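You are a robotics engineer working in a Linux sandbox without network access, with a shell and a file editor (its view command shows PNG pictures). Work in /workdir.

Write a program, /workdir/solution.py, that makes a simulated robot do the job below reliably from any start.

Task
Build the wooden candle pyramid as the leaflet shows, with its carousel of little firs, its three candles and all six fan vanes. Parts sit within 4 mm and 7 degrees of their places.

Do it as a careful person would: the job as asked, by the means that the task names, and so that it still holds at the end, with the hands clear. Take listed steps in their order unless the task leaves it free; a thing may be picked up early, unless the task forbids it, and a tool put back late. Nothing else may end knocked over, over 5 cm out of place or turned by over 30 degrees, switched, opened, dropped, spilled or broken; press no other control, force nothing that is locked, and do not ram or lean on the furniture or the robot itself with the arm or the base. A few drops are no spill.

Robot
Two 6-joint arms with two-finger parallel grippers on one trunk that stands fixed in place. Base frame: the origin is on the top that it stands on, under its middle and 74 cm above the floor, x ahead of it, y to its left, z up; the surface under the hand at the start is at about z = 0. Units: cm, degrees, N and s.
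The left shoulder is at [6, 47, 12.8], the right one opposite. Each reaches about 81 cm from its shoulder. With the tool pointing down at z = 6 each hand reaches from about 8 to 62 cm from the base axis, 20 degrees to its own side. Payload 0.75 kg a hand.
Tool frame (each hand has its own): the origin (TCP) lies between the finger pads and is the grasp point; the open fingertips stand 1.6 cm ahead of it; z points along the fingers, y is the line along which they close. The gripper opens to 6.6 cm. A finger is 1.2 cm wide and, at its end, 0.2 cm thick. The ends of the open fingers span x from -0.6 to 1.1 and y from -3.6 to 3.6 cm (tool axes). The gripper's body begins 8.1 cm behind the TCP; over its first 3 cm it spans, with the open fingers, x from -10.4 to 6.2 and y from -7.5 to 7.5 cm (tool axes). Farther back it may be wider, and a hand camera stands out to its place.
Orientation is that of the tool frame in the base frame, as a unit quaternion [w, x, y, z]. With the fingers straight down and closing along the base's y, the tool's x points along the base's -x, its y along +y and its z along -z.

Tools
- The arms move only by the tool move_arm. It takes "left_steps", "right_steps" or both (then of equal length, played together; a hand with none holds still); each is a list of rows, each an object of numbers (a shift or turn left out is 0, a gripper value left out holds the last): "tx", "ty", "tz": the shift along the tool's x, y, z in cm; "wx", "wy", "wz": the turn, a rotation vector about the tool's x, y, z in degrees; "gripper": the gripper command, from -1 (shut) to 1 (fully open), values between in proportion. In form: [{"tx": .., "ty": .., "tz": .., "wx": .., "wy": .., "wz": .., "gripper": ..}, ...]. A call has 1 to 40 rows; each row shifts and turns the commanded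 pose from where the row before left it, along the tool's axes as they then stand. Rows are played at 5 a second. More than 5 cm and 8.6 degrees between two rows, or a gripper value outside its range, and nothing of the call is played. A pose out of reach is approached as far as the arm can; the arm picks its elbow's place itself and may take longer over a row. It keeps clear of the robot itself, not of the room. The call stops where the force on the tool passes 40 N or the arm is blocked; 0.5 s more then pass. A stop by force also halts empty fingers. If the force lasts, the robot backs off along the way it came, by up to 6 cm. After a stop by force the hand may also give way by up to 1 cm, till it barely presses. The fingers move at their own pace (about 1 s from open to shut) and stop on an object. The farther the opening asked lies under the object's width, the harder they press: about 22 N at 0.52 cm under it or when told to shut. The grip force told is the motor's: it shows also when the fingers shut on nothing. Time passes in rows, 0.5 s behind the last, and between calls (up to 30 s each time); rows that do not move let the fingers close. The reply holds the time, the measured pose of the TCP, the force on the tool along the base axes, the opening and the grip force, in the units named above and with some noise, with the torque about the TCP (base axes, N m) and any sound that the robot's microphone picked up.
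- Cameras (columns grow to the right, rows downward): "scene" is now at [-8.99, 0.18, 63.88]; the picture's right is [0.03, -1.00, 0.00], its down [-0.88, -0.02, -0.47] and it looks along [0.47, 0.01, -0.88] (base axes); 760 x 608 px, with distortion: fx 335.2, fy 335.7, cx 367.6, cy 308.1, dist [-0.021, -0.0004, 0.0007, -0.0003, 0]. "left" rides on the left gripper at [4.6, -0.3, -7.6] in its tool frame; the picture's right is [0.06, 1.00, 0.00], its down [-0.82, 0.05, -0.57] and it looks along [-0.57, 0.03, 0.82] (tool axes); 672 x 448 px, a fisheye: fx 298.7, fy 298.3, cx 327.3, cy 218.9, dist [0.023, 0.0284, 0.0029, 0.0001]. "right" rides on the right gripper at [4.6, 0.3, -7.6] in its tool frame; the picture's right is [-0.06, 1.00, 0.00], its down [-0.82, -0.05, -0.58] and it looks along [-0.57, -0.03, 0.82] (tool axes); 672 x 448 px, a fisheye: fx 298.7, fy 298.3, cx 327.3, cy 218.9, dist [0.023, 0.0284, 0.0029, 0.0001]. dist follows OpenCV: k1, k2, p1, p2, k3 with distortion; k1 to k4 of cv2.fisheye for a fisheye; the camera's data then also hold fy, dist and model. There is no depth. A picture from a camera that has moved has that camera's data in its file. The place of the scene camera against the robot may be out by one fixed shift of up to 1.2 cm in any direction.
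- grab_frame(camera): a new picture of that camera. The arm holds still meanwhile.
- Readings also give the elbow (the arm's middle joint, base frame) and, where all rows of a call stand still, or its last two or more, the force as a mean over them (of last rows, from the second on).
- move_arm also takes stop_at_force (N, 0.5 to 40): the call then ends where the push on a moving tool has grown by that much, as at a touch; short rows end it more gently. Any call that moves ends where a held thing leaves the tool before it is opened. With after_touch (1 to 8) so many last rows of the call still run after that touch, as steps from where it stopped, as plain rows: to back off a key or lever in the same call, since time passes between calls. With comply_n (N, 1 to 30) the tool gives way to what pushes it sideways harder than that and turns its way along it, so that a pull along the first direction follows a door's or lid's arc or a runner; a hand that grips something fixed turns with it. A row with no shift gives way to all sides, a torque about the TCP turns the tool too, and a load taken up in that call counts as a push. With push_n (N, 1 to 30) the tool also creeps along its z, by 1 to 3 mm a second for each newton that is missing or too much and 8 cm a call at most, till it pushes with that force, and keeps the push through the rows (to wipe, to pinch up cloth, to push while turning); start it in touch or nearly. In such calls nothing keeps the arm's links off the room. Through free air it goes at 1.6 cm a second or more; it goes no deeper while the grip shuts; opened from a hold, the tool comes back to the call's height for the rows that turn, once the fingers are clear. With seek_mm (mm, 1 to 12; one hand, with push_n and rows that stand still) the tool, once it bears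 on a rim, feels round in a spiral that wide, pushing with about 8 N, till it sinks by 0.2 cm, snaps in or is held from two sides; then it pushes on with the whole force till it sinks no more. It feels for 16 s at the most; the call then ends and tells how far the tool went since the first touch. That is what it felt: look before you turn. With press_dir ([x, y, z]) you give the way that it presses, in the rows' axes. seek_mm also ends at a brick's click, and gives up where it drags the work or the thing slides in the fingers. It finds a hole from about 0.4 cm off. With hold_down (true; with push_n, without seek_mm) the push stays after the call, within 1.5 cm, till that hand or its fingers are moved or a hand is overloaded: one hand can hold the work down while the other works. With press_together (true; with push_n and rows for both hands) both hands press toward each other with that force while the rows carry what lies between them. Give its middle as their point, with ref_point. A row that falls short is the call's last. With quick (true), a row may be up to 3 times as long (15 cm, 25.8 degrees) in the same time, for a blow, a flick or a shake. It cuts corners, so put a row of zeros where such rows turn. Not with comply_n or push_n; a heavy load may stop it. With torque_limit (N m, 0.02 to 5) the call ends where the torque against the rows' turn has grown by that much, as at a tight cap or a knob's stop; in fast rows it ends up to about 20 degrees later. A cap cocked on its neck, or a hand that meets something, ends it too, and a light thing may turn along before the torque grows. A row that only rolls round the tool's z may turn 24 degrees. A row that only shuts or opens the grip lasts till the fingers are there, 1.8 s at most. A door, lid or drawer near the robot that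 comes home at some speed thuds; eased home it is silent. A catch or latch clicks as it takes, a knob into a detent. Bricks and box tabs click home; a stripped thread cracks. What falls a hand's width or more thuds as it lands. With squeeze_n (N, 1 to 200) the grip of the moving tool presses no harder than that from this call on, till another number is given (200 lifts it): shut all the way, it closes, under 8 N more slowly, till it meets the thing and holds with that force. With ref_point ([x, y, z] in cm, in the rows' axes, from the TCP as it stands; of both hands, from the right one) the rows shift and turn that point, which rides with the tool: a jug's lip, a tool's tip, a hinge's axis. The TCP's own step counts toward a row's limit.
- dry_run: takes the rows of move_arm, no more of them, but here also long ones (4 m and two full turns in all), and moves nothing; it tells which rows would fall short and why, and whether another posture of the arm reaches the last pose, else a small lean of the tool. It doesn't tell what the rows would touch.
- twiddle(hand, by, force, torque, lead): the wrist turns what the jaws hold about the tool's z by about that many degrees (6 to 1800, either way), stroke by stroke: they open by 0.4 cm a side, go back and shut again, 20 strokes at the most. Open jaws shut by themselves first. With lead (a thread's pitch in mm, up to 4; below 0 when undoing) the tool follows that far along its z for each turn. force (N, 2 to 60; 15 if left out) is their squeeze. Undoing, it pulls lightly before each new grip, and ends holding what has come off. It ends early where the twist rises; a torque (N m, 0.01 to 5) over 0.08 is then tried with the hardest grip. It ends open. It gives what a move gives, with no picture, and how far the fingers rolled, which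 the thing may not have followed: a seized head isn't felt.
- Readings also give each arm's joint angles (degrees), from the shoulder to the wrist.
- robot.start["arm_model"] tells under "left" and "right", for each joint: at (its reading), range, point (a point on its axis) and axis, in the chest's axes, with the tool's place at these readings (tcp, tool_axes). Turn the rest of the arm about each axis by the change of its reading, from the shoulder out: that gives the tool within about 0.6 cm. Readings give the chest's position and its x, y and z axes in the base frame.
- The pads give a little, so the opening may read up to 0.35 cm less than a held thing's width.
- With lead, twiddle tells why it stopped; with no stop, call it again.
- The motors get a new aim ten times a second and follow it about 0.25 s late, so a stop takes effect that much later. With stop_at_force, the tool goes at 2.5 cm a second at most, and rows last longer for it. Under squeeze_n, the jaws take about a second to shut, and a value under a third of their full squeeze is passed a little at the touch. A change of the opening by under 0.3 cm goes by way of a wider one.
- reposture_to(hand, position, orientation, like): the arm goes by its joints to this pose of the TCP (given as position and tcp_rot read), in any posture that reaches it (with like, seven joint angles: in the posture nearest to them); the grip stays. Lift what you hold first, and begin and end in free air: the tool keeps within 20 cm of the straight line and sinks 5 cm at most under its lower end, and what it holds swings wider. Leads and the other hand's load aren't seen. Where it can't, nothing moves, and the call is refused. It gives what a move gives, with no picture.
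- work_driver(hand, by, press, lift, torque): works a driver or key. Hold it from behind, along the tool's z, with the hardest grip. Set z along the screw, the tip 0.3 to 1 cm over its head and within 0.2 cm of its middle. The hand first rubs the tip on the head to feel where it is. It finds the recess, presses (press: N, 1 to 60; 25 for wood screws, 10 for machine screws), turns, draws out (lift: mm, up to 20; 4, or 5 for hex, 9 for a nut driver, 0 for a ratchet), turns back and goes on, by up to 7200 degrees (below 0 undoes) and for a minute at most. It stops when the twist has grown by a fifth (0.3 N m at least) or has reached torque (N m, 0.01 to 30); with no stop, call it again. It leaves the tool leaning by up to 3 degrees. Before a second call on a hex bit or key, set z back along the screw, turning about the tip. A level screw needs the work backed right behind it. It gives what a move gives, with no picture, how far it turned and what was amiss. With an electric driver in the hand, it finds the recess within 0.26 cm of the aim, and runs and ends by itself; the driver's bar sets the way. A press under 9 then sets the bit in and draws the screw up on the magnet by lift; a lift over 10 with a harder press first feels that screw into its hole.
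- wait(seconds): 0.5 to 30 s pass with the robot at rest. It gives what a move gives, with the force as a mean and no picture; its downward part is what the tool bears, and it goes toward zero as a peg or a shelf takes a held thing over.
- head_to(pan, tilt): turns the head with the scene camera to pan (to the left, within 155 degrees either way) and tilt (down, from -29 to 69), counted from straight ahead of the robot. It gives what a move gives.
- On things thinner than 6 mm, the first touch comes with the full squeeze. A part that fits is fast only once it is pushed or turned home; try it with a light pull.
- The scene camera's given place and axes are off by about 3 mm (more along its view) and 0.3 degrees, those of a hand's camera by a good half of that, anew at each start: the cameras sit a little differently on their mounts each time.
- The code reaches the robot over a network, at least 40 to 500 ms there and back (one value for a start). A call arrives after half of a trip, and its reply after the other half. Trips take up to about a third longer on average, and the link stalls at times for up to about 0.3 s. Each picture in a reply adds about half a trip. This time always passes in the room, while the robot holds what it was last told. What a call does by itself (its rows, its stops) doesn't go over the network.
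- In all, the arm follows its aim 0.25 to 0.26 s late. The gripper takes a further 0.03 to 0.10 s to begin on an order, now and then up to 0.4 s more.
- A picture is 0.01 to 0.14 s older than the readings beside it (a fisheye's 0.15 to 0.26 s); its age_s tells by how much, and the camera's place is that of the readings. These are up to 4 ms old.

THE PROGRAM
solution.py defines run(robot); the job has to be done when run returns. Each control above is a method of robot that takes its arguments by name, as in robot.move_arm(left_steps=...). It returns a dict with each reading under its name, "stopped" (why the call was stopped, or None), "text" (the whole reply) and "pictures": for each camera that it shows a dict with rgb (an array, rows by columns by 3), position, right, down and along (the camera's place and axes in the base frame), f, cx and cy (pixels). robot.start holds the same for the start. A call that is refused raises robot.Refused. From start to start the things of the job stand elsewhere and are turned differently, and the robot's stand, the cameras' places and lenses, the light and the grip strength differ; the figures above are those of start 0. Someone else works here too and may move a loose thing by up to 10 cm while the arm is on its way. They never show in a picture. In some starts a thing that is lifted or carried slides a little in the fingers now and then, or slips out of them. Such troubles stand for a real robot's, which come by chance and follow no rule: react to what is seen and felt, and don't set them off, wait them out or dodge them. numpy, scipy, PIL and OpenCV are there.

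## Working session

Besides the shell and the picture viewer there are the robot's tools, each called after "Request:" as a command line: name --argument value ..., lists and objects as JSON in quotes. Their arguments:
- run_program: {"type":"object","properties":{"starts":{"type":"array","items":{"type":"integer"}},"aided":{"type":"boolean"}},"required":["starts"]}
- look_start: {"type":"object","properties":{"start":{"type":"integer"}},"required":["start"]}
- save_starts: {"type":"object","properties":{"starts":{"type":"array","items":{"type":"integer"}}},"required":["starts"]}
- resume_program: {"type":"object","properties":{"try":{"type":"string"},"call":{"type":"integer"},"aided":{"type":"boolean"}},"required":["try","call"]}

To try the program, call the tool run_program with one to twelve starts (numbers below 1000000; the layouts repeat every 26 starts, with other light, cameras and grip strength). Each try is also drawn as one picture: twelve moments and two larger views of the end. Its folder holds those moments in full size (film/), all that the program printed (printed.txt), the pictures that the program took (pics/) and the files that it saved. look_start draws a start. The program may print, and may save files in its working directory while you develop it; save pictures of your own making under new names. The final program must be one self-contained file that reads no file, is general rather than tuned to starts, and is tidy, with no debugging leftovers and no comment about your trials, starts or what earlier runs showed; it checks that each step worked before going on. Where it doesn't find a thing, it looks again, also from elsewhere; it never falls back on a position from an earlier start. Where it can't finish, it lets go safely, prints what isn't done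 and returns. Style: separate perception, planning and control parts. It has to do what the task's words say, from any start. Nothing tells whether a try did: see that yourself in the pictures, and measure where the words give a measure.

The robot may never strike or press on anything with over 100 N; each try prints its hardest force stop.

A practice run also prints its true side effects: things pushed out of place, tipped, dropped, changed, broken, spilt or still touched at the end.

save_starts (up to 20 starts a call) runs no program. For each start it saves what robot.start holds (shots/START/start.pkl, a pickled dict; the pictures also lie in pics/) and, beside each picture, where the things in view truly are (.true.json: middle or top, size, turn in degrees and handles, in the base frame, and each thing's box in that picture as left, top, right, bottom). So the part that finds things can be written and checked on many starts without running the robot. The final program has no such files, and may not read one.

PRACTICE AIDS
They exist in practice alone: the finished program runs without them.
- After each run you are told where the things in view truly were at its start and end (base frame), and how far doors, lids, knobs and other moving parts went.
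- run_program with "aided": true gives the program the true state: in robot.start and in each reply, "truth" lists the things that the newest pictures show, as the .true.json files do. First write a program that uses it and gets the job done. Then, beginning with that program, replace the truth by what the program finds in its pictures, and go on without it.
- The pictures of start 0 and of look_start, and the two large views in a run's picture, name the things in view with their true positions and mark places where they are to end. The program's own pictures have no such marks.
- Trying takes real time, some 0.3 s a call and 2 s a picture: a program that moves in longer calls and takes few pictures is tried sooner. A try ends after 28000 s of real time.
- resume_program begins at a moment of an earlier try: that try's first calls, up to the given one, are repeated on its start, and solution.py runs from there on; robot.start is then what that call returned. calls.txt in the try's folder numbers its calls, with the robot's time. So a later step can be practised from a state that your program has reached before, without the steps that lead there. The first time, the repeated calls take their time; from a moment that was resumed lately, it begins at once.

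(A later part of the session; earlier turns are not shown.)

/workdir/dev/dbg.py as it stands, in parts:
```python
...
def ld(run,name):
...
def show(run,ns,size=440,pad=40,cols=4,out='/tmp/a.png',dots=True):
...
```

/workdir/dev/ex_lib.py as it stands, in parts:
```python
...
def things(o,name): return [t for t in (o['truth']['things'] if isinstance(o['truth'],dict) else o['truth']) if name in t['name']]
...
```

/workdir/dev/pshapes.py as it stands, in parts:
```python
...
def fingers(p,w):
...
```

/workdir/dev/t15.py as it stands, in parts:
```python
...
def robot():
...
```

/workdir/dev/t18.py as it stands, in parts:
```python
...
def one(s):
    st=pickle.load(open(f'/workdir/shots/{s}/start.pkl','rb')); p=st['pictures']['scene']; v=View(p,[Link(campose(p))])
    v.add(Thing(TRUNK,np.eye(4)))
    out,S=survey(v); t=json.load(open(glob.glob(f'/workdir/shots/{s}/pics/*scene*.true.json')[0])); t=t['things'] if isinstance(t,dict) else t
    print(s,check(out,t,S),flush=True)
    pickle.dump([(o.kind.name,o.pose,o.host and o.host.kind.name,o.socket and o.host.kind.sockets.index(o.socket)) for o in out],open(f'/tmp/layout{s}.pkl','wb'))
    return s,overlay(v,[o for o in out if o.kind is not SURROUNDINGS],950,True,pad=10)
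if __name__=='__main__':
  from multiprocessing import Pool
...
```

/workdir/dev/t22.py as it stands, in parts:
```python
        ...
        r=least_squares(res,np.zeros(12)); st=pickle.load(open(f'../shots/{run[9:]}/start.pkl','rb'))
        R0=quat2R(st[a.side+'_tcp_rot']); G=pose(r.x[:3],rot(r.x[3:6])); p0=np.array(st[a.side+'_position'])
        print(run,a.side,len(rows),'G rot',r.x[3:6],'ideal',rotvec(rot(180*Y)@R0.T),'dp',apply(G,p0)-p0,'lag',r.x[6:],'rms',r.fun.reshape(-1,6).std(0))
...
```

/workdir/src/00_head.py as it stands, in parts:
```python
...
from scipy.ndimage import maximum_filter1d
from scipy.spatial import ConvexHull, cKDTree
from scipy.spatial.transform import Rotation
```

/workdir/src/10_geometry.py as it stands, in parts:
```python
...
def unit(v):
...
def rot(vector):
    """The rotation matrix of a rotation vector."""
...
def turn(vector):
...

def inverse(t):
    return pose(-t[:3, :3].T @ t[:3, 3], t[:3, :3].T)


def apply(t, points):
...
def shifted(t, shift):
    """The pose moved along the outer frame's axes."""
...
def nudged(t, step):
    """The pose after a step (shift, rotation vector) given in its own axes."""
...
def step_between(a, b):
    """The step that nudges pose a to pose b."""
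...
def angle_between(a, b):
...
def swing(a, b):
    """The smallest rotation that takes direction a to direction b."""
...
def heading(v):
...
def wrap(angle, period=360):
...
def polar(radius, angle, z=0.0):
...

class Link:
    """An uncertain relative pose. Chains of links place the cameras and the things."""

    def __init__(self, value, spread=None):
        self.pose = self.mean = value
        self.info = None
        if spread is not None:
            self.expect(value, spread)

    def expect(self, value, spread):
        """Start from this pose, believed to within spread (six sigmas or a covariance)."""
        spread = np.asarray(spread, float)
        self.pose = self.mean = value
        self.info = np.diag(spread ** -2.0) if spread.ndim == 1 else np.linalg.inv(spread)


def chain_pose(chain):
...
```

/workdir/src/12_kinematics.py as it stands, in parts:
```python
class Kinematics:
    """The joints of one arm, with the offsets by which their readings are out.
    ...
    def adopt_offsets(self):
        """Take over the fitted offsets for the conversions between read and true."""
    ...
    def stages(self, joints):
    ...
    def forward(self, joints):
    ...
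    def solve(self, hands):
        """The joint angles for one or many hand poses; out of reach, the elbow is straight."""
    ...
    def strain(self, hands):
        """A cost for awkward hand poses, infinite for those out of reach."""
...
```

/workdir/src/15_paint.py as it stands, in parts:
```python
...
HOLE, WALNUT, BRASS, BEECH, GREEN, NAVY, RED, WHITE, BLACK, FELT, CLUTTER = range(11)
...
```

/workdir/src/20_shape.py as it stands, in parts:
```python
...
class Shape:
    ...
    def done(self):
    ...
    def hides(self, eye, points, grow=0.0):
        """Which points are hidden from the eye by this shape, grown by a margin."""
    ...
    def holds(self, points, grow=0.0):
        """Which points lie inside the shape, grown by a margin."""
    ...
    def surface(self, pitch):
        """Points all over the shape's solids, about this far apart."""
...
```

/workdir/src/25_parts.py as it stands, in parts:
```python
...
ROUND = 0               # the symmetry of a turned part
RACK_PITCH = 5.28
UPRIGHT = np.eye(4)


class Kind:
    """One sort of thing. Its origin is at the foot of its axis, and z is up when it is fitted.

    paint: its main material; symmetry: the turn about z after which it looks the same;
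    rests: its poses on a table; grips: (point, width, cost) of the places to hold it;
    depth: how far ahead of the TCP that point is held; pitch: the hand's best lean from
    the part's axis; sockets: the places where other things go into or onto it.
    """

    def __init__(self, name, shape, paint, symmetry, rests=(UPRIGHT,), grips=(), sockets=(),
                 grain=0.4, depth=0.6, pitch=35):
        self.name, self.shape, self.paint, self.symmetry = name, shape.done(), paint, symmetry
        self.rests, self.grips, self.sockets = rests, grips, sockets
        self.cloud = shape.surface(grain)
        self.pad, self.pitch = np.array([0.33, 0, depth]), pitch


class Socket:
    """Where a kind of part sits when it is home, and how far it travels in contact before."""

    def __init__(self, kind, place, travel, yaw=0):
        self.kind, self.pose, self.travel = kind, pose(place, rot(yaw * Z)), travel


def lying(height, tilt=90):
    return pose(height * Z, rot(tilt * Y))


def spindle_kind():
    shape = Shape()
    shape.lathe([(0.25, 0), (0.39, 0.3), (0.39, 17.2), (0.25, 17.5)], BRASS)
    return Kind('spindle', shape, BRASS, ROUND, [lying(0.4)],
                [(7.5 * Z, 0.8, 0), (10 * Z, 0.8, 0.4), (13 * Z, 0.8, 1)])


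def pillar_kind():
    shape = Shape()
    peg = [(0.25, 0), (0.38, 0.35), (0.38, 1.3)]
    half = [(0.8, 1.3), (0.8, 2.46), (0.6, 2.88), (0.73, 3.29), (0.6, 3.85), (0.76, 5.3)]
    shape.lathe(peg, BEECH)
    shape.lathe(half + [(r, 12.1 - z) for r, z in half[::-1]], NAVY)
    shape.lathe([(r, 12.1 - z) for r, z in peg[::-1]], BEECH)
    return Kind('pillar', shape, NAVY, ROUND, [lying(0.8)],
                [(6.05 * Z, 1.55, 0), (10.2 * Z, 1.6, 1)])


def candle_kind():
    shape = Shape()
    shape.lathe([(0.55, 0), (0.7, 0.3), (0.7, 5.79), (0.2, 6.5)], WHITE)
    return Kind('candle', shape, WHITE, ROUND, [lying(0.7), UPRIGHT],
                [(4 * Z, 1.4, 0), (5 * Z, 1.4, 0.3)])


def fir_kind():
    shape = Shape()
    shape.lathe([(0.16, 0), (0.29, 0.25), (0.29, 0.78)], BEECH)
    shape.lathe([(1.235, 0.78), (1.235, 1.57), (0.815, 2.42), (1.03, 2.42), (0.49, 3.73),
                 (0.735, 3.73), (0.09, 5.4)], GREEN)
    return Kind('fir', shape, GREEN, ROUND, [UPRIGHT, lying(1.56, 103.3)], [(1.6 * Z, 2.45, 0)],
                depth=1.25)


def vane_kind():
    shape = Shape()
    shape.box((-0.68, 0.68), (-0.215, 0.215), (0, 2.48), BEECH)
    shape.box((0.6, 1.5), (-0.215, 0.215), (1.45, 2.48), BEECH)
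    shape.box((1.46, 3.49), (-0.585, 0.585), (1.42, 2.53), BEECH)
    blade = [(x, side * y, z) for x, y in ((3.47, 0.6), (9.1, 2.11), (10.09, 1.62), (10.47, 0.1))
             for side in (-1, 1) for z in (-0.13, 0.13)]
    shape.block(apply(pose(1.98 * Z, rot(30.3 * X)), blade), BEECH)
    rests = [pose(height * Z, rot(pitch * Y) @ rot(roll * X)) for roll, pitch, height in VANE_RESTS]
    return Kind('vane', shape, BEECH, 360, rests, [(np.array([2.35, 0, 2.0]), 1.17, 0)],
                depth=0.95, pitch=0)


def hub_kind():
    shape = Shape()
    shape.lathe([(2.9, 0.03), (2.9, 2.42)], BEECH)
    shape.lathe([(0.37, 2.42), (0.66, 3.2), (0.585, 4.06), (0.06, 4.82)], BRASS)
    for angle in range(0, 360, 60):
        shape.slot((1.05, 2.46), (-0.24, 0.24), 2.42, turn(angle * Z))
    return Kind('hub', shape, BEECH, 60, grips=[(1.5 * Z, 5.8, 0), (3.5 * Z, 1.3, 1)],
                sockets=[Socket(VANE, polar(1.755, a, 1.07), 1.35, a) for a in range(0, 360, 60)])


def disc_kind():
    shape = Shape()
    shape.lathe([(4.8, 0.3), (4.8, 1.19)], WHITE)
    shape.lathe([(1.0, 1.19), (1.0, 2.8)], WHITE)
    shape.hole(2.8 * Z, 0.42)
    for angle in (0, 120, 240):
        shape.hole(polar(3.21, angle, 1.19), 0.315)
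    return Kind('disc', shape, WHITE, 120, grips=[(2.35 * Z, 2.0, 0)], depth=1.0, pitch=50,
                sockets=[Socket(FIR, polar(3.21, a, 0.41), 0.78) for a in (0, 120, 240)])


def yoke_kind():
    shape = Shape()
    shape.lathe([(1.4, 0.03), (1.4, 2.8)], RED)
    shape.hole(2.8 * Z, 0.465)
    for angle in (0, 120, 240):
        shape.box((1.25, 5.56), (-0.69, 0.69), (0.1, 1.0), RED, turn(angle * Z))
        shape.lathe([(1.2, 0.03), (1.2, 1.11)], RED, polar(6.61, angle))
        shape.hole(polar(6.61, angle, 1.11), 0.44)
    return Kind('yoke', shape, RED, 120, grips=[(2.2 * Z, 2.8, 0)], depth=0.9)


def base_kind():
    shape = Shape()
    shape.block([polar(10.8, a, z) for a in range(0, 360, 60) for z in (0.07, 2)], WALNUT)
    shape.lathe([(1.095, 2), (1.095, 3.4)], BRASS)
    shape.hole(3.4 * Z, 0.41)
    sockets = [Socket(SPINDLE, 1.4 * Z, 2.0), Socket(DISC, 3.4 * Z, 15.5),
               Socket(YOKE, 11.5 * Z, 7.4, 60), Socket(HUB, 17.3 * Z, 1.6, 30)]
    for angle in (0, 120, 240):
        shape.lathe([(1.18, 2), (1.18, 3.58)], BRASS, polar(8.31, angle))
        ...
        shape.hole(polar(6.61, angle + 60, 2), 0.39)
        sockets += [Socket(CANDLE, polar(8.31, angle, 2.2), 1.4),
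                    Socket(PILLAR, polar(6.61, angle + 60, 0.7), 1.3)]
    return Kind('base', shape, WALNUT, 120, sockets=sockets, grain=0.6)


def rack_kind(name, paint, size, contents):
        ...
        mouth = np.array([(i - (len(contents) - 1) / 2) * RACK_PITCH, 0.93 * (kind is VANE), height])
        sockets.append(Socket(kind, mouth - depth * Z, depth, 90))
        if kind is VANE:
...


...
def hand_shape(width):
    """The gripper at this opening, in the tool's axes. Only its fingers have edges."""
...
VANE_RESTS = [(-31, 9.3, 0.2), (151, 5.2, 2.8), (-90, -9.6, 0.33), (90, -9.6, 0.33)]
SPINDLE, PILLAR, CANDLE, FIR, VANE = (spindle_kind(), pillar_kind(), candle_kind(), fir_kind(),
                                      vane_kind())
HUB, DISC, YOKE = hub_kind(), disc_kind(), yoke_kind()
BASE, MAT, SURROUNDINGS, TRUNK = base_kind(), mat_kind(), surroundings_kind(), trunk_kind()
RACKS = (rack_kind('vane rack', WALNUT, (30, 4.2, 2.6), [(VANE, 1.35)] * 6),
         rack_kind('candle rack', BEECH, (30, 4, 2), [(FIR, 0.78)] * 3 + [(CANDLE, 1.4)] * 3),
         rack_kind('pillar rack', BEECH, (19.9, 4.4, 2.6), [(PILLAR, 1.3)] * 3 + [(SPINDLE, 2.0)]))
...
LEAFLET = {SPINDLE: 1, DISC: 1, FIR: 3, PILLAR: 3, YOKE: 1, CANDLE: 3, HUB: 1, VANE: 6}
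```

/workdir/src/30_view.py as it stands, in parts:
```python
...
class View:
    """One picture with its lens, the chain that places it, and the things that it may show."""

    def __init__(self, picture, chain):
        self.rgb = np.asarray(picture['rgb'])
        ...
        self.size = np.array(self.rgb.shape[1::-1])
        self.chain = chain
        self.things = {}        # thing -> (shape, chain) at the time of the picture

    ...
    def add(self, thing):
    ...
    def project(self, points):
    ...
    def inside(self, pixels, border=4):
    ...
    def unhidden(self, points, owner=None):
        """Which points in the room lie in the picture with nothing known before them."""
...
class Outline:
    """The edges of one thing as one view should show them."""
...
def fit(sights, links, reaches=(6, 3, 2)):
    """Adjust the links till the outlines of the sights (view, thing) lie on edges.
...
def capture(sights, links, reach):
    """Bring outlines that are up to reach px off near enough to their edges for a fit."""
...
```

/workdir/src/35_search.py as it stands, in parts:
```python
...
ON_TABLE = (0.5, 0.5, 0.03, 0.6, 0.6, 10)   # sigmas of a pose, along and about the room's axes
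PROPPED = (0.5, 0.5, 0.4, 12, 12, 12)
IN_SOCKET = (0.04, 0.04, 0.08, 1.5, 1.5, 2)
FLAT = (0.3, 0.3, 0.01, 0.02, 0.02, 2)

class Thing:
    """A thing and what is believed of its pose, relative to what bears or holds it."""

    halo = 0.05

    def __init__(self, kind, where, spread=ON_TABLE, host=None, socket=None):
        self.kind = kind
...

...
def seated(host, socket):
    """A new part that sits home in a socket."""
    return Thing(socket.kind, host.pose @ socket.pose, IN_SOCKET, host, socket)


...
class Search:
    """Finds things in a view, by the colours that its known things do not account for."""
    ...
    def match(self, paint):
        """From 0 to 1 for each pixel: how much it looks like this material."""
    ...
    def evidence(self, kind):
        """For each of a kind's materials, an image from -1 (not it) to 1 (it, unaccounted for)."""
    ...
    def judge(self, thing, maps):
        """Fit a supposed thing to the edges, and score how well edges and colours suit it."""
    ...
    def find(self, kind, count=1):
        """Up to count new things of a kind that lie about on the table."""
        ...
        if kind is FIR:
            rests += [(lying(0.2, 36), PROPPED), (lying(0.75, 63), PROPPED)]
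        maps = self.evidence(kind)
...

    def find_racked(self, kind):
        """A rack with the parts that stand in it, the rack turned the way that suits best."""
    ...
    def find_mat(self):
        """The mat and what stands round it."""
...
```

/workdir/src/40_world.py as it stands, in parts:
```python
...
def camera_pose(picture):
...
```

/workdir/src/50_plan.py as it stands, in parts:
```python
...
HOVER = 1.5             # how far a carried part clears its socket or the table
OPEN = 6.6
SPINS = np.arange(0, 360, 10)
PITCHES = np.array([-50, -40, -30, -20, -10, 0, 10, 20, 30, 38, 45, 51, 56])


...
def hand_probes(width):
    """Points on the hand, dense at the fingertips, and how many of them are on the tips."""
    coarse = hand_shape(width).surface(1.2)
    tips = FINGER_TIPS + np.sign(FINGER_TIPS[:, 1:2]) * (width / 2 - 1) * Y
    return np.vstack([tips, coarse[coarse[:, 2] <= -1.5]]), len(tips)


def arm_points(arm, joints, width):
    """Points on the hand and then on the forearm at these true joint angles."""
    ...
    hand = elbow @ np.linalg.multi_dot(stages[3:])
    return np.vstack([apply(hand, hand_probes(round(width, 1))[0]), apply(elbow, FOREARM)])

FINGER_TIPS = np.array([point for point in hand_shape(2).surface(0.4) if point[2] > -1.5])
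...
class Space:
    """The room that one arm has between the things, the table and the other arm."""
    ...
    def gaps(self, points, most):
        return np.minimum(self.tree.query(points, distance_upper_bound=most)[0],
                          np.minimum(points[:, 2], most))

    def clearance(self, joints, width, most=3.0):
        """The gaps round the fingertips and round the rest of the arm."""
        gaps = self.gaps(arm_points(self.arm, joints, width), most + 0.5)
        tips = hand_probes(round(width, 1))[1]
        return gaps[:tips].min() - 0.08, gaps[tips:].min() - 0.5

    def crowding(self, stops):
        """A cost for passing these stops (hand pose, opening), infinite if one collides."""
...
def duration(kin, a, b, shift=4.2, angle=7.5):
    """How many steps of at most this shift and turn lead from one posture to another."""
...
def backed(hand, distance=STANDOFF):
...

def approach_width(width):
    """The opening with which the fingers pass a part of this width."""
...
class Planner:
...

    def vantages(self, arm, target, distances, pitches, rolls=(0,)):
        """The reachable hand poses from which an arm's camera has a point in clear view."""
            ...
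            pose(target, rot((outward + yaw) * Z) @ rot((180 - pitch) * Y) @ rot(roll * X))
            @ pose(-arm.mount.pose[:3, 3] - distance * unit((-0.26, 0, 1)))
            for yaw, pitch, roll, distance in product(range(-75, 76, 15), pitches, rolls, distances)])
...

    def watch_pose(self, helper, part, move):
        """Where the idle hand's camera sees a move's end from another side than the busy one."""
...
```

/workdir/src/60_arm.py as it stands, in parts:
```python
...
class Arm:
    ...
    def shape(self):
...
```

```bash
cd /workdir/dev; cat > t24.py <<'E'
from dbg import *
import re
for run in ('008_start3','008_start4','008_start7'):
    M=pickle.load(open(f'../runs/{run}/moves.pkl','rb')); B=ld(run,'ck00')
    L=open(f'../runs/{run}/log.txt').read()
    shut=[int(n) for n in re.findall(r'\[(\d+) \d+s\]    mv . n1  g\[-1.0\]',L)]
    by={x['n']:x for x in M}
    for n in shut:
        if n+1 not in by: continue
        a,b=by[n-1],by[n+1]; k=B.arms[a['side']=='right'].kin
        first=n-1
        while len(by[first]['aims'])<4: first-=1
        f=by[first]
        r=np.linalg.norm((k.forward(a['read'])[:3,3]-k.shoulder)[:2])
        print(run[-1],a['side'][0],'r%d'%r,'q',a['read'][[1,2,4]].astype(int),'dn',(f['read']-by[first-1]['read'])[[1,2,4]].round(0) if first-1 in by else '','up',(b['read']-by[n]['read'])[[1,2,4]].round(0),'dlead',((b['aim']-b['read'])-(f['aim']-f['read']))[[1,2,4]])
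# rests of the vane
pts=np.vstack(VANE.shape.corners); vols=[ConvexHull(c).volume for c in VANE.shape.corners]
g=np.random.uniform(pts.min(0),pts.max(0),(100000,3)); cg=g[VANE.shape.holds(g)].mean(0); print('cg',cg,sum(vols))
H=ConvexHull(pts)
for eq,sx in zip(H.equations,H.simplices):
    d=eq[:3]@cg+eq[3]; p=cg-d*eq[:3]; A=pts[sx]; w=np.linalg.lstsq(np.vstack([A.T,np.ones(3)]),np.r_[p,1],rcond=None)[0]
    if w.min()>-.02: up=-eq[:3]; print('roll',np.degrees(np.arctan2(up[1],up[2])).round(),'pitch',-np.degrees(np.arcsin(up[0])).round(1),'h0',-eq[3].round(2),'cgh',-d.round(2),w)
for roll in range(-180,180,15):
    o=[]
    for pitch in np.arange(-25,25,.5):
        up=(rot(pitch*Y)@rot(roll*X))[2]; o.append((up@cg-(pts@up).min(),pitch,-(pts@up).min()))
    print(roll,np.round(min(o),2),end='; ')
E
python3 t24.py | sed -E 's/ +/ /g; s/([^0-9])0\./\1./g'
```

```text
3 r r46 q [37 74 74] dn [ 1. 4. -6.] up [-2. -3. 5.] dlead [-1.75 -.82 -.08]
3 r r34 q [ 23 113 53] dn [ 4. 2. -6.] up [-2. -1. 2.] dlead [-.98 -.87 .11]
3 l r39 q [ 23 105 39] dn [ 6. 1. -7.] up [-2. -1. 3.] dlead [-1. -1.06 .44]
3 l r46 q [35 85 49] dn [ 4. 1. -6.] up [-1. -1. 2.] dlead [-1.22 -1.29 .62]
3 l r31 q [ 15 114 47] dn [ 5. 3. -8.] up [-2. -1. 3.] dlead [-.97 -.92 .4 ]
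3 l r61 q [45 66 36] dn [ 6. -4. -3.] up [-2. -2. 4.] dlead [-1.46 -.4 .53]
3 l r62 q [48 65 36] dn [ 3. -4. -3.] up [-1. -2. 3.] dlead [-1.61 .21 .17]
3 l r64 q [52 56 42] dn [ 5. -5. -2.] up [-1. -2. 3.] dlead [-1.93 .47 -.08]
4 r r50 q [47 57 84] dn [ . 6. -6.] up [-1. -4. 5.] dlead [-1.74 -.8 -.05]
4 r r27 q [ 32 112 81] dn [ 1. 5. -6.] up [-2. -. 2.] dlead [-1.08 -.74 .35]
4 l r55 q [43 77 34] dn [ 7. -4. -3.] up [-1. -1. 3.] dlead [-1.56 .08 .18]
4 r r67 q [62 44 37] dn [ 8. -12. 1.] up [-1. -1. 2.] dlead [-1.86 .32 -.39]
4 l r50 q [40 85 49] dn [ 3. -4. -4.] up [-1. -. 2.] dlead [-1.49 -.25 .42]
4 r r40 q [ 15 105 42] dn [ 5. 1. -6.] up [-2. -3. 6.] dlead [-1.21 -.77 .11]
4 r r42 q [ 17 106 33] dn [ 6. -1. -6.] up [-3. -3. 5.] dlead [-1.3 .13 .12]
4 l r62 q [51 51 49] dn [ 6. -5. -1.] up [-. -3. 5.] dlead [-1.43 -.39 .41]
4 r r46 q [51 64 86] dn [ . 6. -7.] up [-1. -. 2.] dlead [-1.37 -1.34 .59]
4 l r41 q [ 20 104 37] dn [ 7. -. -6.] up [-3. -2. 5.] dlead [-.87 -.6 .64]
4 l r45 q [27 93 41] dn [ 6. -. -5.] up [-3. -2. 5.] dlead [-1.22 -.5 .42]
4 l r49 q [34 82 46] dn [ 5. -1. -5.] up [-2. -2. 5.] dlead [-1.4 .09 -.1 ]
4 r r55 q [44 76 37] dn [ 6. -4. -3.] up [-1. -1. 3.] dlead [-1.63 .24 -.37]
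4 l r37 q [ 23 101 56] dn [ 5. 3. -7.] up [-3. -3. 6.] dlead [-1.19 -.62 .08]
4 l r22 q [ 1 128 52] dn [ 6. 4. -10.] up [-4. -3. 7.] dlead [-.63 -.82 -.03]
4 l r42 q [32 85 63] dn [ 3. 3. -7.] up [-2. -2. 5.] dlead [-1.23 -1.1 .38]
4 l r16 q [ 9 131 67] dn [ 3. 6. -10.] up [-3. -1. 4.] dlead [-1.25 -.75 .27]
4 l r29 q [33 94 84] dn [ 1. 7. -8.] up [-2. -. 2.] dlead [-1.1 -1.08 .45]
7 r r47 q [34 79 65] dn [ 3. 3. -6.] up [-2. -3. 5.] dlead [-1.34 -1.19 .12]
7 r r32 q [ 32 111 72] dn [ 2. 3. -5.] up [-3. -. 2.] dlead [-1. -.76 .28]
7 l r26 q [ 2 131 37] dn [ 8. 2. -10.] up [-3. -1. 4.] dlead [-.76 -1.54 .47]
7 l r18 q [ 4 132 59] dn [ 5. 5. -10.] up [-3. -1. 4.] dlead [-.52 -.89 .22]
cg [4.63 . 1.86] 9.582210999999996
roll -33.0 pitch 9.6 h0 .23 cgh 1.0 [.17 .27 .57]
roll 90.0 pitch -9.7 h0 .33 cgh 1.11 [.54 .07 .39]
roll 151.0 pitch 5.2 h0 2.8 cgh .76 [.08 .82 .09]
roll -90.0 pitch -9.6 h0 .33 cgh 1.11 [.41 .15 .43]
roll 180.0 pitch -90.0 h0 .68 cgh 5.31 [.25 .25 .5 ]
roll -120.0 pitch 76.0 h0 10.42 cgh 5.7 [.11 .19 .69]
roll -.0 pitch 90.0 h0 10.47 cgh 5.84 [.11 .21 .68]
roll 60.0 pitch 76.0 h0 9.94 cgh 5.68 [ .12 -.01 .89]
roll 60.0 pitch 76.0 h0 9.94 cgh 5.68 [.11 .88 .01]
-180 [ .99 -4. 2.52]; -165 [ 1.23 -6. 2.53]; -150 [ 1.37 -8. 2.33]; -135 [ 1.43 -9. 2.01]; -120 [ 1.4 -9.5 1.56]; -105 [ 1.29 -10. .96]; -90 [ 1.12 -9.5 .36]; -75 [ 1.15 -5. .27]; -60 [1.12 . .19]; -45 [1.05 6. .22]; -30 [ 1.04 10. .26]; -15 [1.25 8.5 .16]; 0 [1.48 5.5 .07]; 15 [1.68 2.5 .09]; 30 [ 1.77 -.5 .11]; 45 [ 1.76 -3. .2 ]; 60 [ 1.62 -5.5 .25]; 75 [ 1.42 -8. .3 ]; 90 [ 1.12 -9.5 .36]; 105 [ 1.09 -6.5 1.05]; 120 [ 1.01 -3. 1.69]; 135 [.86 1.5 2.3 ]; 150 [.77 5. 2.78]; 165 [.8 . 2.6]; 
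```

```bash
cd /workdir/dev; cat > t25.py <<'E'
from dbg import *
run='008_start4'
M=pickle.load(open(f'../runs/{run}/moves.pkl','rb')); B=ld(run,'ck00')
T={int(l.split()[0]):float(l.split()[1]) for l in open(f'../runs/{run}/calls.txt')}
fs=sorted(glob.glob(f'../runs/{run}/pics/*.json')); fs=[f for f in fs if 'true' not in f and '/000_' not in f]
G=[int(l.split()[0]) for l in open(f'../runs/{run}/calls.txt') if 'grab' in l]; print(len(fs),len(G))
for n,f in list(zip(G,fs))[11:52]:
    side=f.split('_')[-1][:-5]; a=B.arms[side=='right']; p=json.load(open(f))
    m=[x for x in M if x['side']==side and x['n']<n][-1]
    r=camera_pose(p)@inverse(a.stated_mount)
    print(n,side[0],'dt %.1f'%(T[n]-T[m['n']]),'dp',r[:3,3]-a.kin.forward(m['read'])[:3,3],'dq',a.kin.solve(r)-m['read'],'lead',(m['aim']-m['read']).round(1))
print(p)
E
python3 t25.py | sed -E 's/ +/ /g; s/([^0-9])0\./\1./g'
```

```text
222 222
29 r dt .2 dp [-.1 -.12 .07] dq [-.05 -.26 .34 .01 .1 -. ] lead [ .4 .6 -.4 -.3 -.1 -.4]
34 r dt .3 dp [-.07 -.12 .12] dq [-.09 -.33 .39 .06 .01 -.08] lead [ .2 -1.1 -.8 -.4 . .6]
37 r dt 6.7 dp [-.2 -.03 -.16] dq [ .21 -.01 .26 -.15 . .28] lead [ .2 .6 .1 -.1 -.4 .5]
38 l dt .6 dp [ .11 .14 -.13] dq [ .39 .3 .01 -.02 .35 .38] lead [-.3 .2 .6 -.1 -. .1]
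43 r dt .2 dp [-.11 -.03 .02] dq [ .11 -.15 .21 -.07 -.03 .16] lead [ .3 .5 -.3 . .1 .6]
44 l dt 7.9 dp [ . .17 -.26] dq [ .33 .36 .22 -.11 .32 .46] lead [-.3 .2 .6 -.1 -. .1]
46 r dt .3 dp [-.11 -.03 .03] dq [ .09 -.13 .16 .01 -. .05] lead [ .3 .5 -.4 .1 .2 .4]
47 l dt 10.5 dp [-.03 .17 -.29] dq [ .3 .38 .26 -.15 .3 .48] lead [-.3 .2 .6 -.1 -. .1]
51 r dt .3 dp [-.11 -.01 .02] dq [ .12 -.13 .18 -.09 -.08 .23] lead [ .4 .3 -. -. -.3 .4]
52 l dt 16.2 dp [-.06 .18 -.34] dq [ .28 .41 .3 -.11 .3 .46] lead [-.3 .2 .6 -.1 -. .1]
59 r dt .3 dp [-.12 -.06 -.02] dq [ .09 -.11 .19 .01 .06 .11] lead [-.1 -2.5 .2 .1 -.2 -.3]
60 l dt 43.6 dp [-.15 .2 -.48] dq [ .24 .5 .44 -.13 .26 .52] lead [-.3 .2 .6 -.1 -. .1]
63 r dt .2 dp [ .02 -. .04] dq [-.05 .03 -.08 .01 .14 -.14] lead [-. 1.8 .2 .1 . -. ]
70 r dt .2 dp [ .01 -. .01] dq [ .02 -.02 .03 -.05 .01 -.08] lead [-.5 .9 -.6 . -.1 -.6]
73 r dt 4.2 dp [-.07 .02 .07] dq [ .09 -.01 -.12 .06 .14 -.04] lead [-.6 1.4 -1.4 .1 . -.7]
74 l dt .6 dp [ .05 .12 -.14] dq [ .49 -.15 .42 -1.15 -.34 1.16] lead [-.5 -.2 .3 .1 -.4 -.7]
79 r dt .3 dp [-.08 -. .01] dq [ .09 -.04 .02 .07 .08 -. ] lead [-. 1.3 .4 -.6 -.6 .9]
80 l dt 7.9 dp [ .01 .14 -.27] dq [ .41 -.16 .6 -1. -.39 1.01] lead [-.5 -.2 .3 .1 -.4 -.7]
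83 r dt .2 dp [-.11 -.02 -. ] dq [ .12 -.08 .13 -.07 .07 .13] lead [-.1 1.2 .2 -.2 -.5 .2]
84 l dt 11.9 dp [-.01 .15 -.31] dq [ .38 -.17 .67 -.98 -.4 .98] lead [-.5 -.2 .3 .1 -.4 -.7]
89 r dt .2 dp [-.11 . .02] dq [ .14 -.04 .03 -.07 .13 -. ] lead [-.2 1.3 .1 -.4 -.6 .3]
90 l dt 19.1 dp [-.03 .16 -.38] dq [ .36 -.18 .78 -1. -.47 .99] lead [-.5 -.2 .3 .1 -.4 -.7]
101 r dt .3 dp [-.08 -.06 . ] dq [ .12 -.07 .1 .14 .19 -.08] lead [ .5 -1.7 -.4 -1.6 -.2 .2]
102 l dt 54.2 dp [-.09 .16 -.42] dq [ .27 -.24 .89 -.97 -.5 .92] lead [-.5 -.2 .3 .1 -.4 -.7]
105 l dt .2 dp [ .03 .09 -.07] dq [ .17 -.01 .17 -.27 -.22 .27] lead [ .2 .1 -.1 .2 -.5 -.5]
112 l dt .3 dp [-. .02 .07] dq [ .06 -.15 .18 -.19 -.21 .16] lead [-.3 -1.6 .1 -. -.8 .1]
115 l dt 4.6 dp [ .02 .05 -.08] dq [ .1 .01 .18 -.05 -.26 .05] lead [-.5 .3 -.4 -.6 -. -.1]
116 r dt .6 dp [-.11 -.06 .02] dq [ .05 -.24 .33 .06 -.09 .02] lead [ .7 -.2 -1.8 .2 -.4 -1.3]
119 l dt .3 dp [ .02 .12 -.07] dq [ .11 -.06 .26 .09 -.21 -.05] lead [ .1 .2 .5 -.3 -.3 -.4]
120 r dt 4.9 dp [-.11 -. .06] dq [ .08 -.19 .2 .08 -.09 .01] lead [ .7 -.2 -1.8 .2 -.4 -1.3]
122 l dt .3 dp [ .05 .13 -.08] dq [ .09 -.07 .3 .33 -.24 -.29] lead [ . .2 .5 -. -.4 -.5]
123 r dt 7.6 dp [-.12 .03 .09] dq [ .1 -.16 .11 .09 -.08 -. ] lead [ .7 -.2 -1.8 .2 -.4 -1.3]
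125 l dt .3 dp [ .08 .13 -.04] dq [ .14 -.12 .32 .3 -.31 -.15] lead [-. .2 .5 -.1 -.4 -.2]
126 r dt 10.2 dp [-.12 .05 .09] dq [ .11 -.13 .07 .1 -.09 -.02] lead [ .7 -.2 -1.8 .2 -.4 -1.3]
137 l dt .2 dp [-. .12 -.05] dq [ .15 -.17 .32 -.14 -.26 .08] lead [-.1 -1. -.8 -1. -.3 1.6]
138 r dt 41.7 dp [-.16 .17 .05] dq [ .2 .07 -.16 .16 -.03 -.15] lead [ .7 -.2 -1.8 .2 -.4 -1.3]
141 r dt .3 dp [-.11 -.05 .04] dq [ .07 -.18 .26 .13 -.12 -.05] lead [ . -.2 -1.9 -.4 -.5 -.5]
148 r dt .2 dp [-.1 -.04 .04] dq [ .05 -.17 .24 .15 -.05 -.01] lead [ .6 -2.2 .8 .4 -.5 -.1]
151 r dt 4.7 dp [-.1 -.1 .04] dq [ .07 -.26 .33 -.05 -.09 .14] lead [ .2 -1.2 .4 -1.4 .1 1.1]
152 l dt .6 dp [ .12 .12 -.04] dq [ .32 -.07 .18 -.13 -.11 .36] lead [-.6 -. -1.7 -.5 -.5 .3]
157 r dt .3 dp [-.12 -.07 .01] dq [ .09 -.2 .34 .1 -.19 .02] lead [ .6 -.1 .5 -1.1 -. .5]
{'position': [25.82, -4.71, 10.4], 'right': [-.9792, .1963, .0522], 'down': [.1128, .3118, .9434], 'along': [.169, .9296, -.3274], 'f': 298.7, 'cx': 327.3, 'cy': 218.9, 'fy': 298.3, 'dist': [.023, .0284, .0029, .0001], 'model': 'fisheye', 'age_s': .239}
```

```bash
cd /workdir; cp -r src /tmp/src_v1; python3 - <<'E'
import re
def sub(p,a,b,n=1):
    s=open(p).read(); assert a in s,(p,a); open(p,'w').write(s.replace(a,b,n))
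p='src/25_parts.py'; s=open(p).read()
i=s.index('class Kind:'); j=s.index('def lying(')
s=s[:i]+'''class Kind:
    """One sort of thing. Its origin is at the foot of its axis, and z is up when it is fitted.

    paint: its main material; symmetry: the turn about z after which it looks the same;
    rests: its poses on a table, the usual one first; grips: the places to hold it;
    sockets: the places where other things go into or onto it.
    """

    def __init__(self, name, shape, paint, symmetry, rests=(UPRIGHT,), grips=(), sockets=(),
                 grain=0.4):
        self.name, self.shape, self.paint, self.symmetry = name, shape.done(), paint, symmetry
        self.rests, self.grips, self.sockets = rests, grips, sockets
        self.cloud = shape.surface(grain)
        self.twins = np.array([turn(angle * Z) for angle in range(0, 360, symmetry or 10)])


class Grip:
    """A place where the pads can hold a part, with the part's width there.

    depth: how far ahead of the TCP it is held; pitch: the hand's best lean from the part's
    axis; spins: the turns about that axis that suit; roll: a turn of it about the part's x.
    """

    def __init__(self, point, width, cost=0.0, depth=0.6, pitch=35, spins=(0,), roll=0):
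        self.frame, self.width, self.cost = pose(point, rot(roll * X)), width, cost
        self.pad, self.pitch, self.spins = np.array([0.33, 0, depth]), pitch, spins


class Socket:
    """Where a kind of part sits when it is home, and how far it travels in contact before.

    play: the sigmas of its shift, lean and spin there; turns: whether it spins freely.
    """

    def __init__(self, kind, place, travel, yaw=0, play=(0.02, 0.5, 2), turns=False):
        self.kind, self.pose, self.travel = kind, pose(place, rot(yaw * Z)), travel
        shift, lean, spin = play
        self.spread, self.turns = (shift, shift, 0.05, lean, lean, spin), turns


'''+s[j:]
open(p,'w').write(s)
sub(p,'''    return Kind('spindle', shape, BRASS, ROUND, [lying(0.4)],
                [(7.5 * Z, 0.8, 0), (10 * Z, 0.8, 0.4), (13 * Z, 0.8, 1)])''','''    return Kind('spindle', shape, BRASS, ROUND, [lying(0.4)],
                [Grip(7.5 * Z, 0.8), Grip(10 * Z, 0.8, 0.4), Grip(13 * Z, 0.8, 1)],
                [Socket(DISC, 3 * Z, 14.5, play=(0.03, 0.3, 10), turns=True),
                 Socket(HUB, 15.9 * Z, 1.6, play=(0.03, 1.2, 10), turns=True)])''')
sub(p,"[(6.05 * Z, 1.55, 0), (10.2 * Z, 1.6, 1)]","[Grip(6.05 * Z, 1.6), Grip(10.2 * Z, 1.6, 1)]")
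sub(p,"[(4 * Z, 1.4, 0), (5 * Z, 1.4, 0.3)]","[Grip(4 * Z, 1.4), Grip(5 * Z, 1.4, 0.3)]")
sub(p,'''[UPRIGHT, lying(1.56, 103.3)], [(1.6 * Z, 2.45, 0)],
                depth=1.25)''','''[UPRIGHT, lying(0.12, 36), lying(1.56, 103.3)],
                [Grip(1.6 * Z, 2.45, depth=1.15), Grip(2.8 * Z, 2.0, 1.5, depth=1.0)])''')
sub(p,'''    return Kind('vane', shape, BEECH, 360, rests, [(np.array([2.35, 0, 2.0]), 1.17, 0)],
                depth=0.95, pitch=0)''','''    grips = [Grip((x, 0, 2.0), width, cost, 1.1, 0, (0, 180), roll) for x, width, cost, roll in (
        (0.4, 0.45, 0, 0), (2.35, 1.17, 0.6, 0), (2.35, 1.11, 2, 90), (2.35, 1.11, 2, -90),
        (2.35, 1.17, 2, 180), (0.4, 0.45, 2, 180))]
    return Kind('vane', shape, BEECH, 360, rests, grips)''')
sub(p,"grips=[(1.5 * Z, 5.8, 0), (3.5 * Z, 1.3, 1)],\n                sockets=[Socket(VANE, polar(1.755, a, 1.07), 1.35, a) for a in range(0, 360, 60)])",
 "grips=[Grip(1.5 * Z, 5.8, spins=range(0, 60, 10))],\n                sockets=[Socket(VANE, polar(1.755, a, 1.07), 1.35, a, LOOSE)\n                         for a in range(0, 360, 60)])")
sub(p,"grips=[(2.35 * Z, 2.0, 0)], depth=1.0, pitch=50,\n                sockets=[Socket(FIR, polar(3.21, a, 0.41), 0.78)","grips=[Grip(2.35 * Z, 2.0, 0, 1.0, 50, range(0, 120, 10))],\n                sockets=[Socket(FIR, polar(3.21, a, 0.46), 0.73)")
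sub(p,"grips=[(2.2 * Z, 2.8, 0)], depth=0.9)","grips=[Grip(2.2 * Z, 2.8, 0, 0.9, 35, range(0, 120, 10))])")
sub(p,'''    sockets = [Socket(SPINDLE, 1.4 * Z, 2.0), Socket(DISC, 3.4 * Z, 15.5),
               Socket(YOKE, 11.5 * Z, 7.4, 60), Socket(HUB, 17.3 * Z, 1.6, 30)]''','''    sockets = [Socket(SPINDLE, 0.4 * Z, 3.0, play=(0.02, 0.3, 0.1)),
               Socket(YOKE, 11.5 * Z, 6.4, 60, (0.08, 0.3, 1))]''')
sub(p,"polar(8.31, angle, 2.2), 1.4)","polar(8.31, angle, 2.03), 1.55)")
sub(p,"polar(6.61, angle + 60, 0.7), 1.3)","polar(6.61, angle + 60, 0.72), 1.28)")
sub(p,"Socket(kind, mouth - depth * Z, depth, 90)","Socket(kind, mouth - depth * Z, depth, 90, LOOSE)")
sub(p,"UPRIGHT = np.eye(4)\n","UPRIGHT = np.eye(4)\nLOOSE = (0.04, 1.5, 2)  # the play of a part in a rack or a slot\n")
sub(p,'''SPINDLE, PILLAR, CANDLE, FIR, VANE = (spindle_kind(), pillar_kind(), candle_kind(), fir_kind(),
                                      vane_kind())
HUB, DISC, YOKE = hub_kind(), disc_kind(), yoke_kind()
''','''PILLAR, CANDLE, FIR, VANE = pillar_kind(), candle_kind(), fir_kind(), vane_kind()
HUB, DISC, YOKE = hub_kind(), disc_kind(), yoke_kind()
SPINDLE = spindle_kind()
''')
p='src/10_geometry.py'
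sub(p,'''def inverse(t):''','''def pivot(point, vector):
    """A turn about an axis through a point."""
    return pose(point, rot(vector)) @ pose(-np.asarray(point))


def inverse(t):''')
sub(p,'''class Link:''','''def nearest_twin(goal, near, symmetry):
    """Of the poses that differ from a goal by a symmetry about z, the one nearest to another."""
    spin = heading(goal[:3, :3].T @ swing(near[:3, 2], goal[:3, 2]) @ near[:3, 0])
    return goal @ turn((spin - (wrap(spin, symmetry) if symmetry else 0)) * Z)


class Link:''')
p='src/35_search.py'
sub(p,"IN_SOCKET = (0.04, 0.04, 0.08, 1.5, 1.5, 2)\n","IN_HAND = (0.2, 0.2, 0.2, 4, 4, 4)\n")
sub(p,"host.pose @ socket.pose, IN_SOCKET, host","host.pose @ socket.pose, socket.spread, host")
sub(p,"rests += [(lying(0.2, 36), PROPPED), (lying(0.75, 63), PROPPED)]","rests += [(lying(0.75, 63), PROPPED)]")
E
cat > src/40_world.py <<'E'
# ======================================================================================
# Perception 5: the world as the cameras have shown it
# ======================================================================================

TRIM_SPREAD = (0.15, 0.15, 0.15, 0.3, 0.3, 0.3)     # what calibration leaves of a hand's error
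SEEN = 0.3                                          # the least support of a thing that is there
EVERYTHING = (MAT, BASE, *RACKS, YOKE, HUB, FIR, VANE, PILLAR, SPINDLE, DISC, CANDLE)


def camera_pose(picture):
    axes = np.column_stack([picture['right'], picture['down'], picture['along']])
    return pose(picture['position'], Rotation.from_matrix(axes).as_matrix())


def lineage(thing):
    """A thing and the things that bear it."""
    return [thing] + lineage(thing.host) if isinstance(thing, Thing) else []


def turns(thing):
    return bool(thing.socket and thing.socket.turns)


def support(sights):
    """From 0 to 1: how well the pictures bear out these sights (view, thing) on the whole."""
    outlines = [Outline(*sight) for sight in sights]
    return sum(o.support() * len(o) for o in outlines) / max(sum(map(len, outlines)), 1)


def exposure(view, thing):
    """The share of a thing that a view should show."""
    record = view.things.pop(thing)
    share = view.unhidden(thing.cloud[::len(thing.kind.cloud) // 60 + 1]).mean()
    view.things[thing] = record
    return share


class World:
    """All known things, and how far the pyramid has got."""

    def __init__(self):
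        self.things = [Thing(TRUNK, np.eye(4))]

    def of(self, *kinds):
        return [thing for thing in self.things if thing.kind in kinds]

    def on(self, *hosts):
        return [thing for thing in self.things if thing.host in hosts]

    def built(self, *kinds):
        return [thing for thing in self.of(*kinds) if lineage(thing)[-1].kind is BASE]

    def spare(self, *kinds):
        return [thing for thing in self.of(*kinds) if thing not in self.built(*kinds)]

    def vacancies(self, kind):
        """The pyramid's empty sockets for a kind, as (host, socket)."""
        return [(host, socket) for host in self.built(BASE, *LEAFLET)
                for socket in host.kind.sockets if socket.kind is kind
                and not any(thing.socket is socket for thing in self.things)]

    def to_do(self):
        """The kinds that the pyramid still lacks, in the leaflet's order."""
        return [kind for kind, count in LEAFLET.items() if len(self.built(kind)) < count]

    def missing(self, kind):
        return LEAFLET.get(kind, 1) - len(self.of(kind))

    def forget(self, thing):
        self.things = [other for other in self.things if thing not in lineage(other)]


class Eyes:
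    """Takes pictures and keeps the world up to date with them."""

    def __init__(self, robot, arms, world):
        self.robot, self.arms, self.world = robot, arms, world
        self.head_error = Link(np.eye(4), (0.7, 0.7, 0.7, 0.3, 0.3, 0.3))

    def look(self, arm=None):
        """A new view from an arm's camera, or from the head's."""
        name = arm.side if arm else 'scene'
        picture = self.robot.grab_frame(camera=name)['pictures'][name]
        if arm:
            trim, before = Link(np.eye(4), TRIM_SPREAD), arm.trim
            trim.pose, arm.trim = before.pose, trim
            view = View(picture, arm.chain + [arm.mount], trim)
        else:
            trim = Link(np.eye(4), 0.2 * np.array(TRIM_SPREAD))
            view = View(picture, [Link(camera_pose(picture)), self.head_error, trim], trim)
        for thing in self.world.things + self.arms:
            view.add(thing)
        return view

    def discover(self, view, kinds=EVERYTHING):
        """Search a view for those things of these kinds that the world still lacks."""
        search = Search(view)
        for kind in kinds:
            if self.world.missing(kind) > 0:
                self.world.things += (search.find_mat() if kind is MAT else
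                                      search.find_racked(kind) if kind in RACKS else
                                      search.find(kind, self.world.missing(kind)))

    def landmarks(self):
        return self.world.of(BASE, YOKE, HUB, MAT, *RACKS)

    def register(self, arm, view, first):
        """Fit an arm's joint offsets to a new view; to its first one, also the camera's mount."""
        offsets, sights = arm.kin.offsets, [(view, thing) for thing in self.landmarks()]
        if first:
            capture([(view, arm)], [arm.mount], 14)
            fit([(view, arm)], [arm.mount], (6, 4, 2))
        before, results = [link.pose for link in offsets], []
        for roll in (0, -4, 4, -8, 8) if first else (0,):
            for link, value in zip(offsets, before):
                link.pose = value
            offsets[5].pose = offsets[5].pose @ turn(roll * Z)
            capture(sights, offsets, 50 if first else 26)
            fit(sights, offsets, (10, 6, 3))
            results.append((support(sights), [link.pose for link in offsets]))
        score, values = max(results, key=lambda result: result[0])
        for link, value in zip(offsets, values if score > SEEN else before):
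            link.pose = value
        return score > SEEN

    def calibrate(self, views):
        """Adjust the joints' offsets, the cameras and the landmarks to all these views at once."""
        links = [thing.link for thing in self.landmarks()] + [view.trim for view in views]
        sights = [(view, thing) for view in views for thing in self.landmarks()]
        for arm in self.arms:
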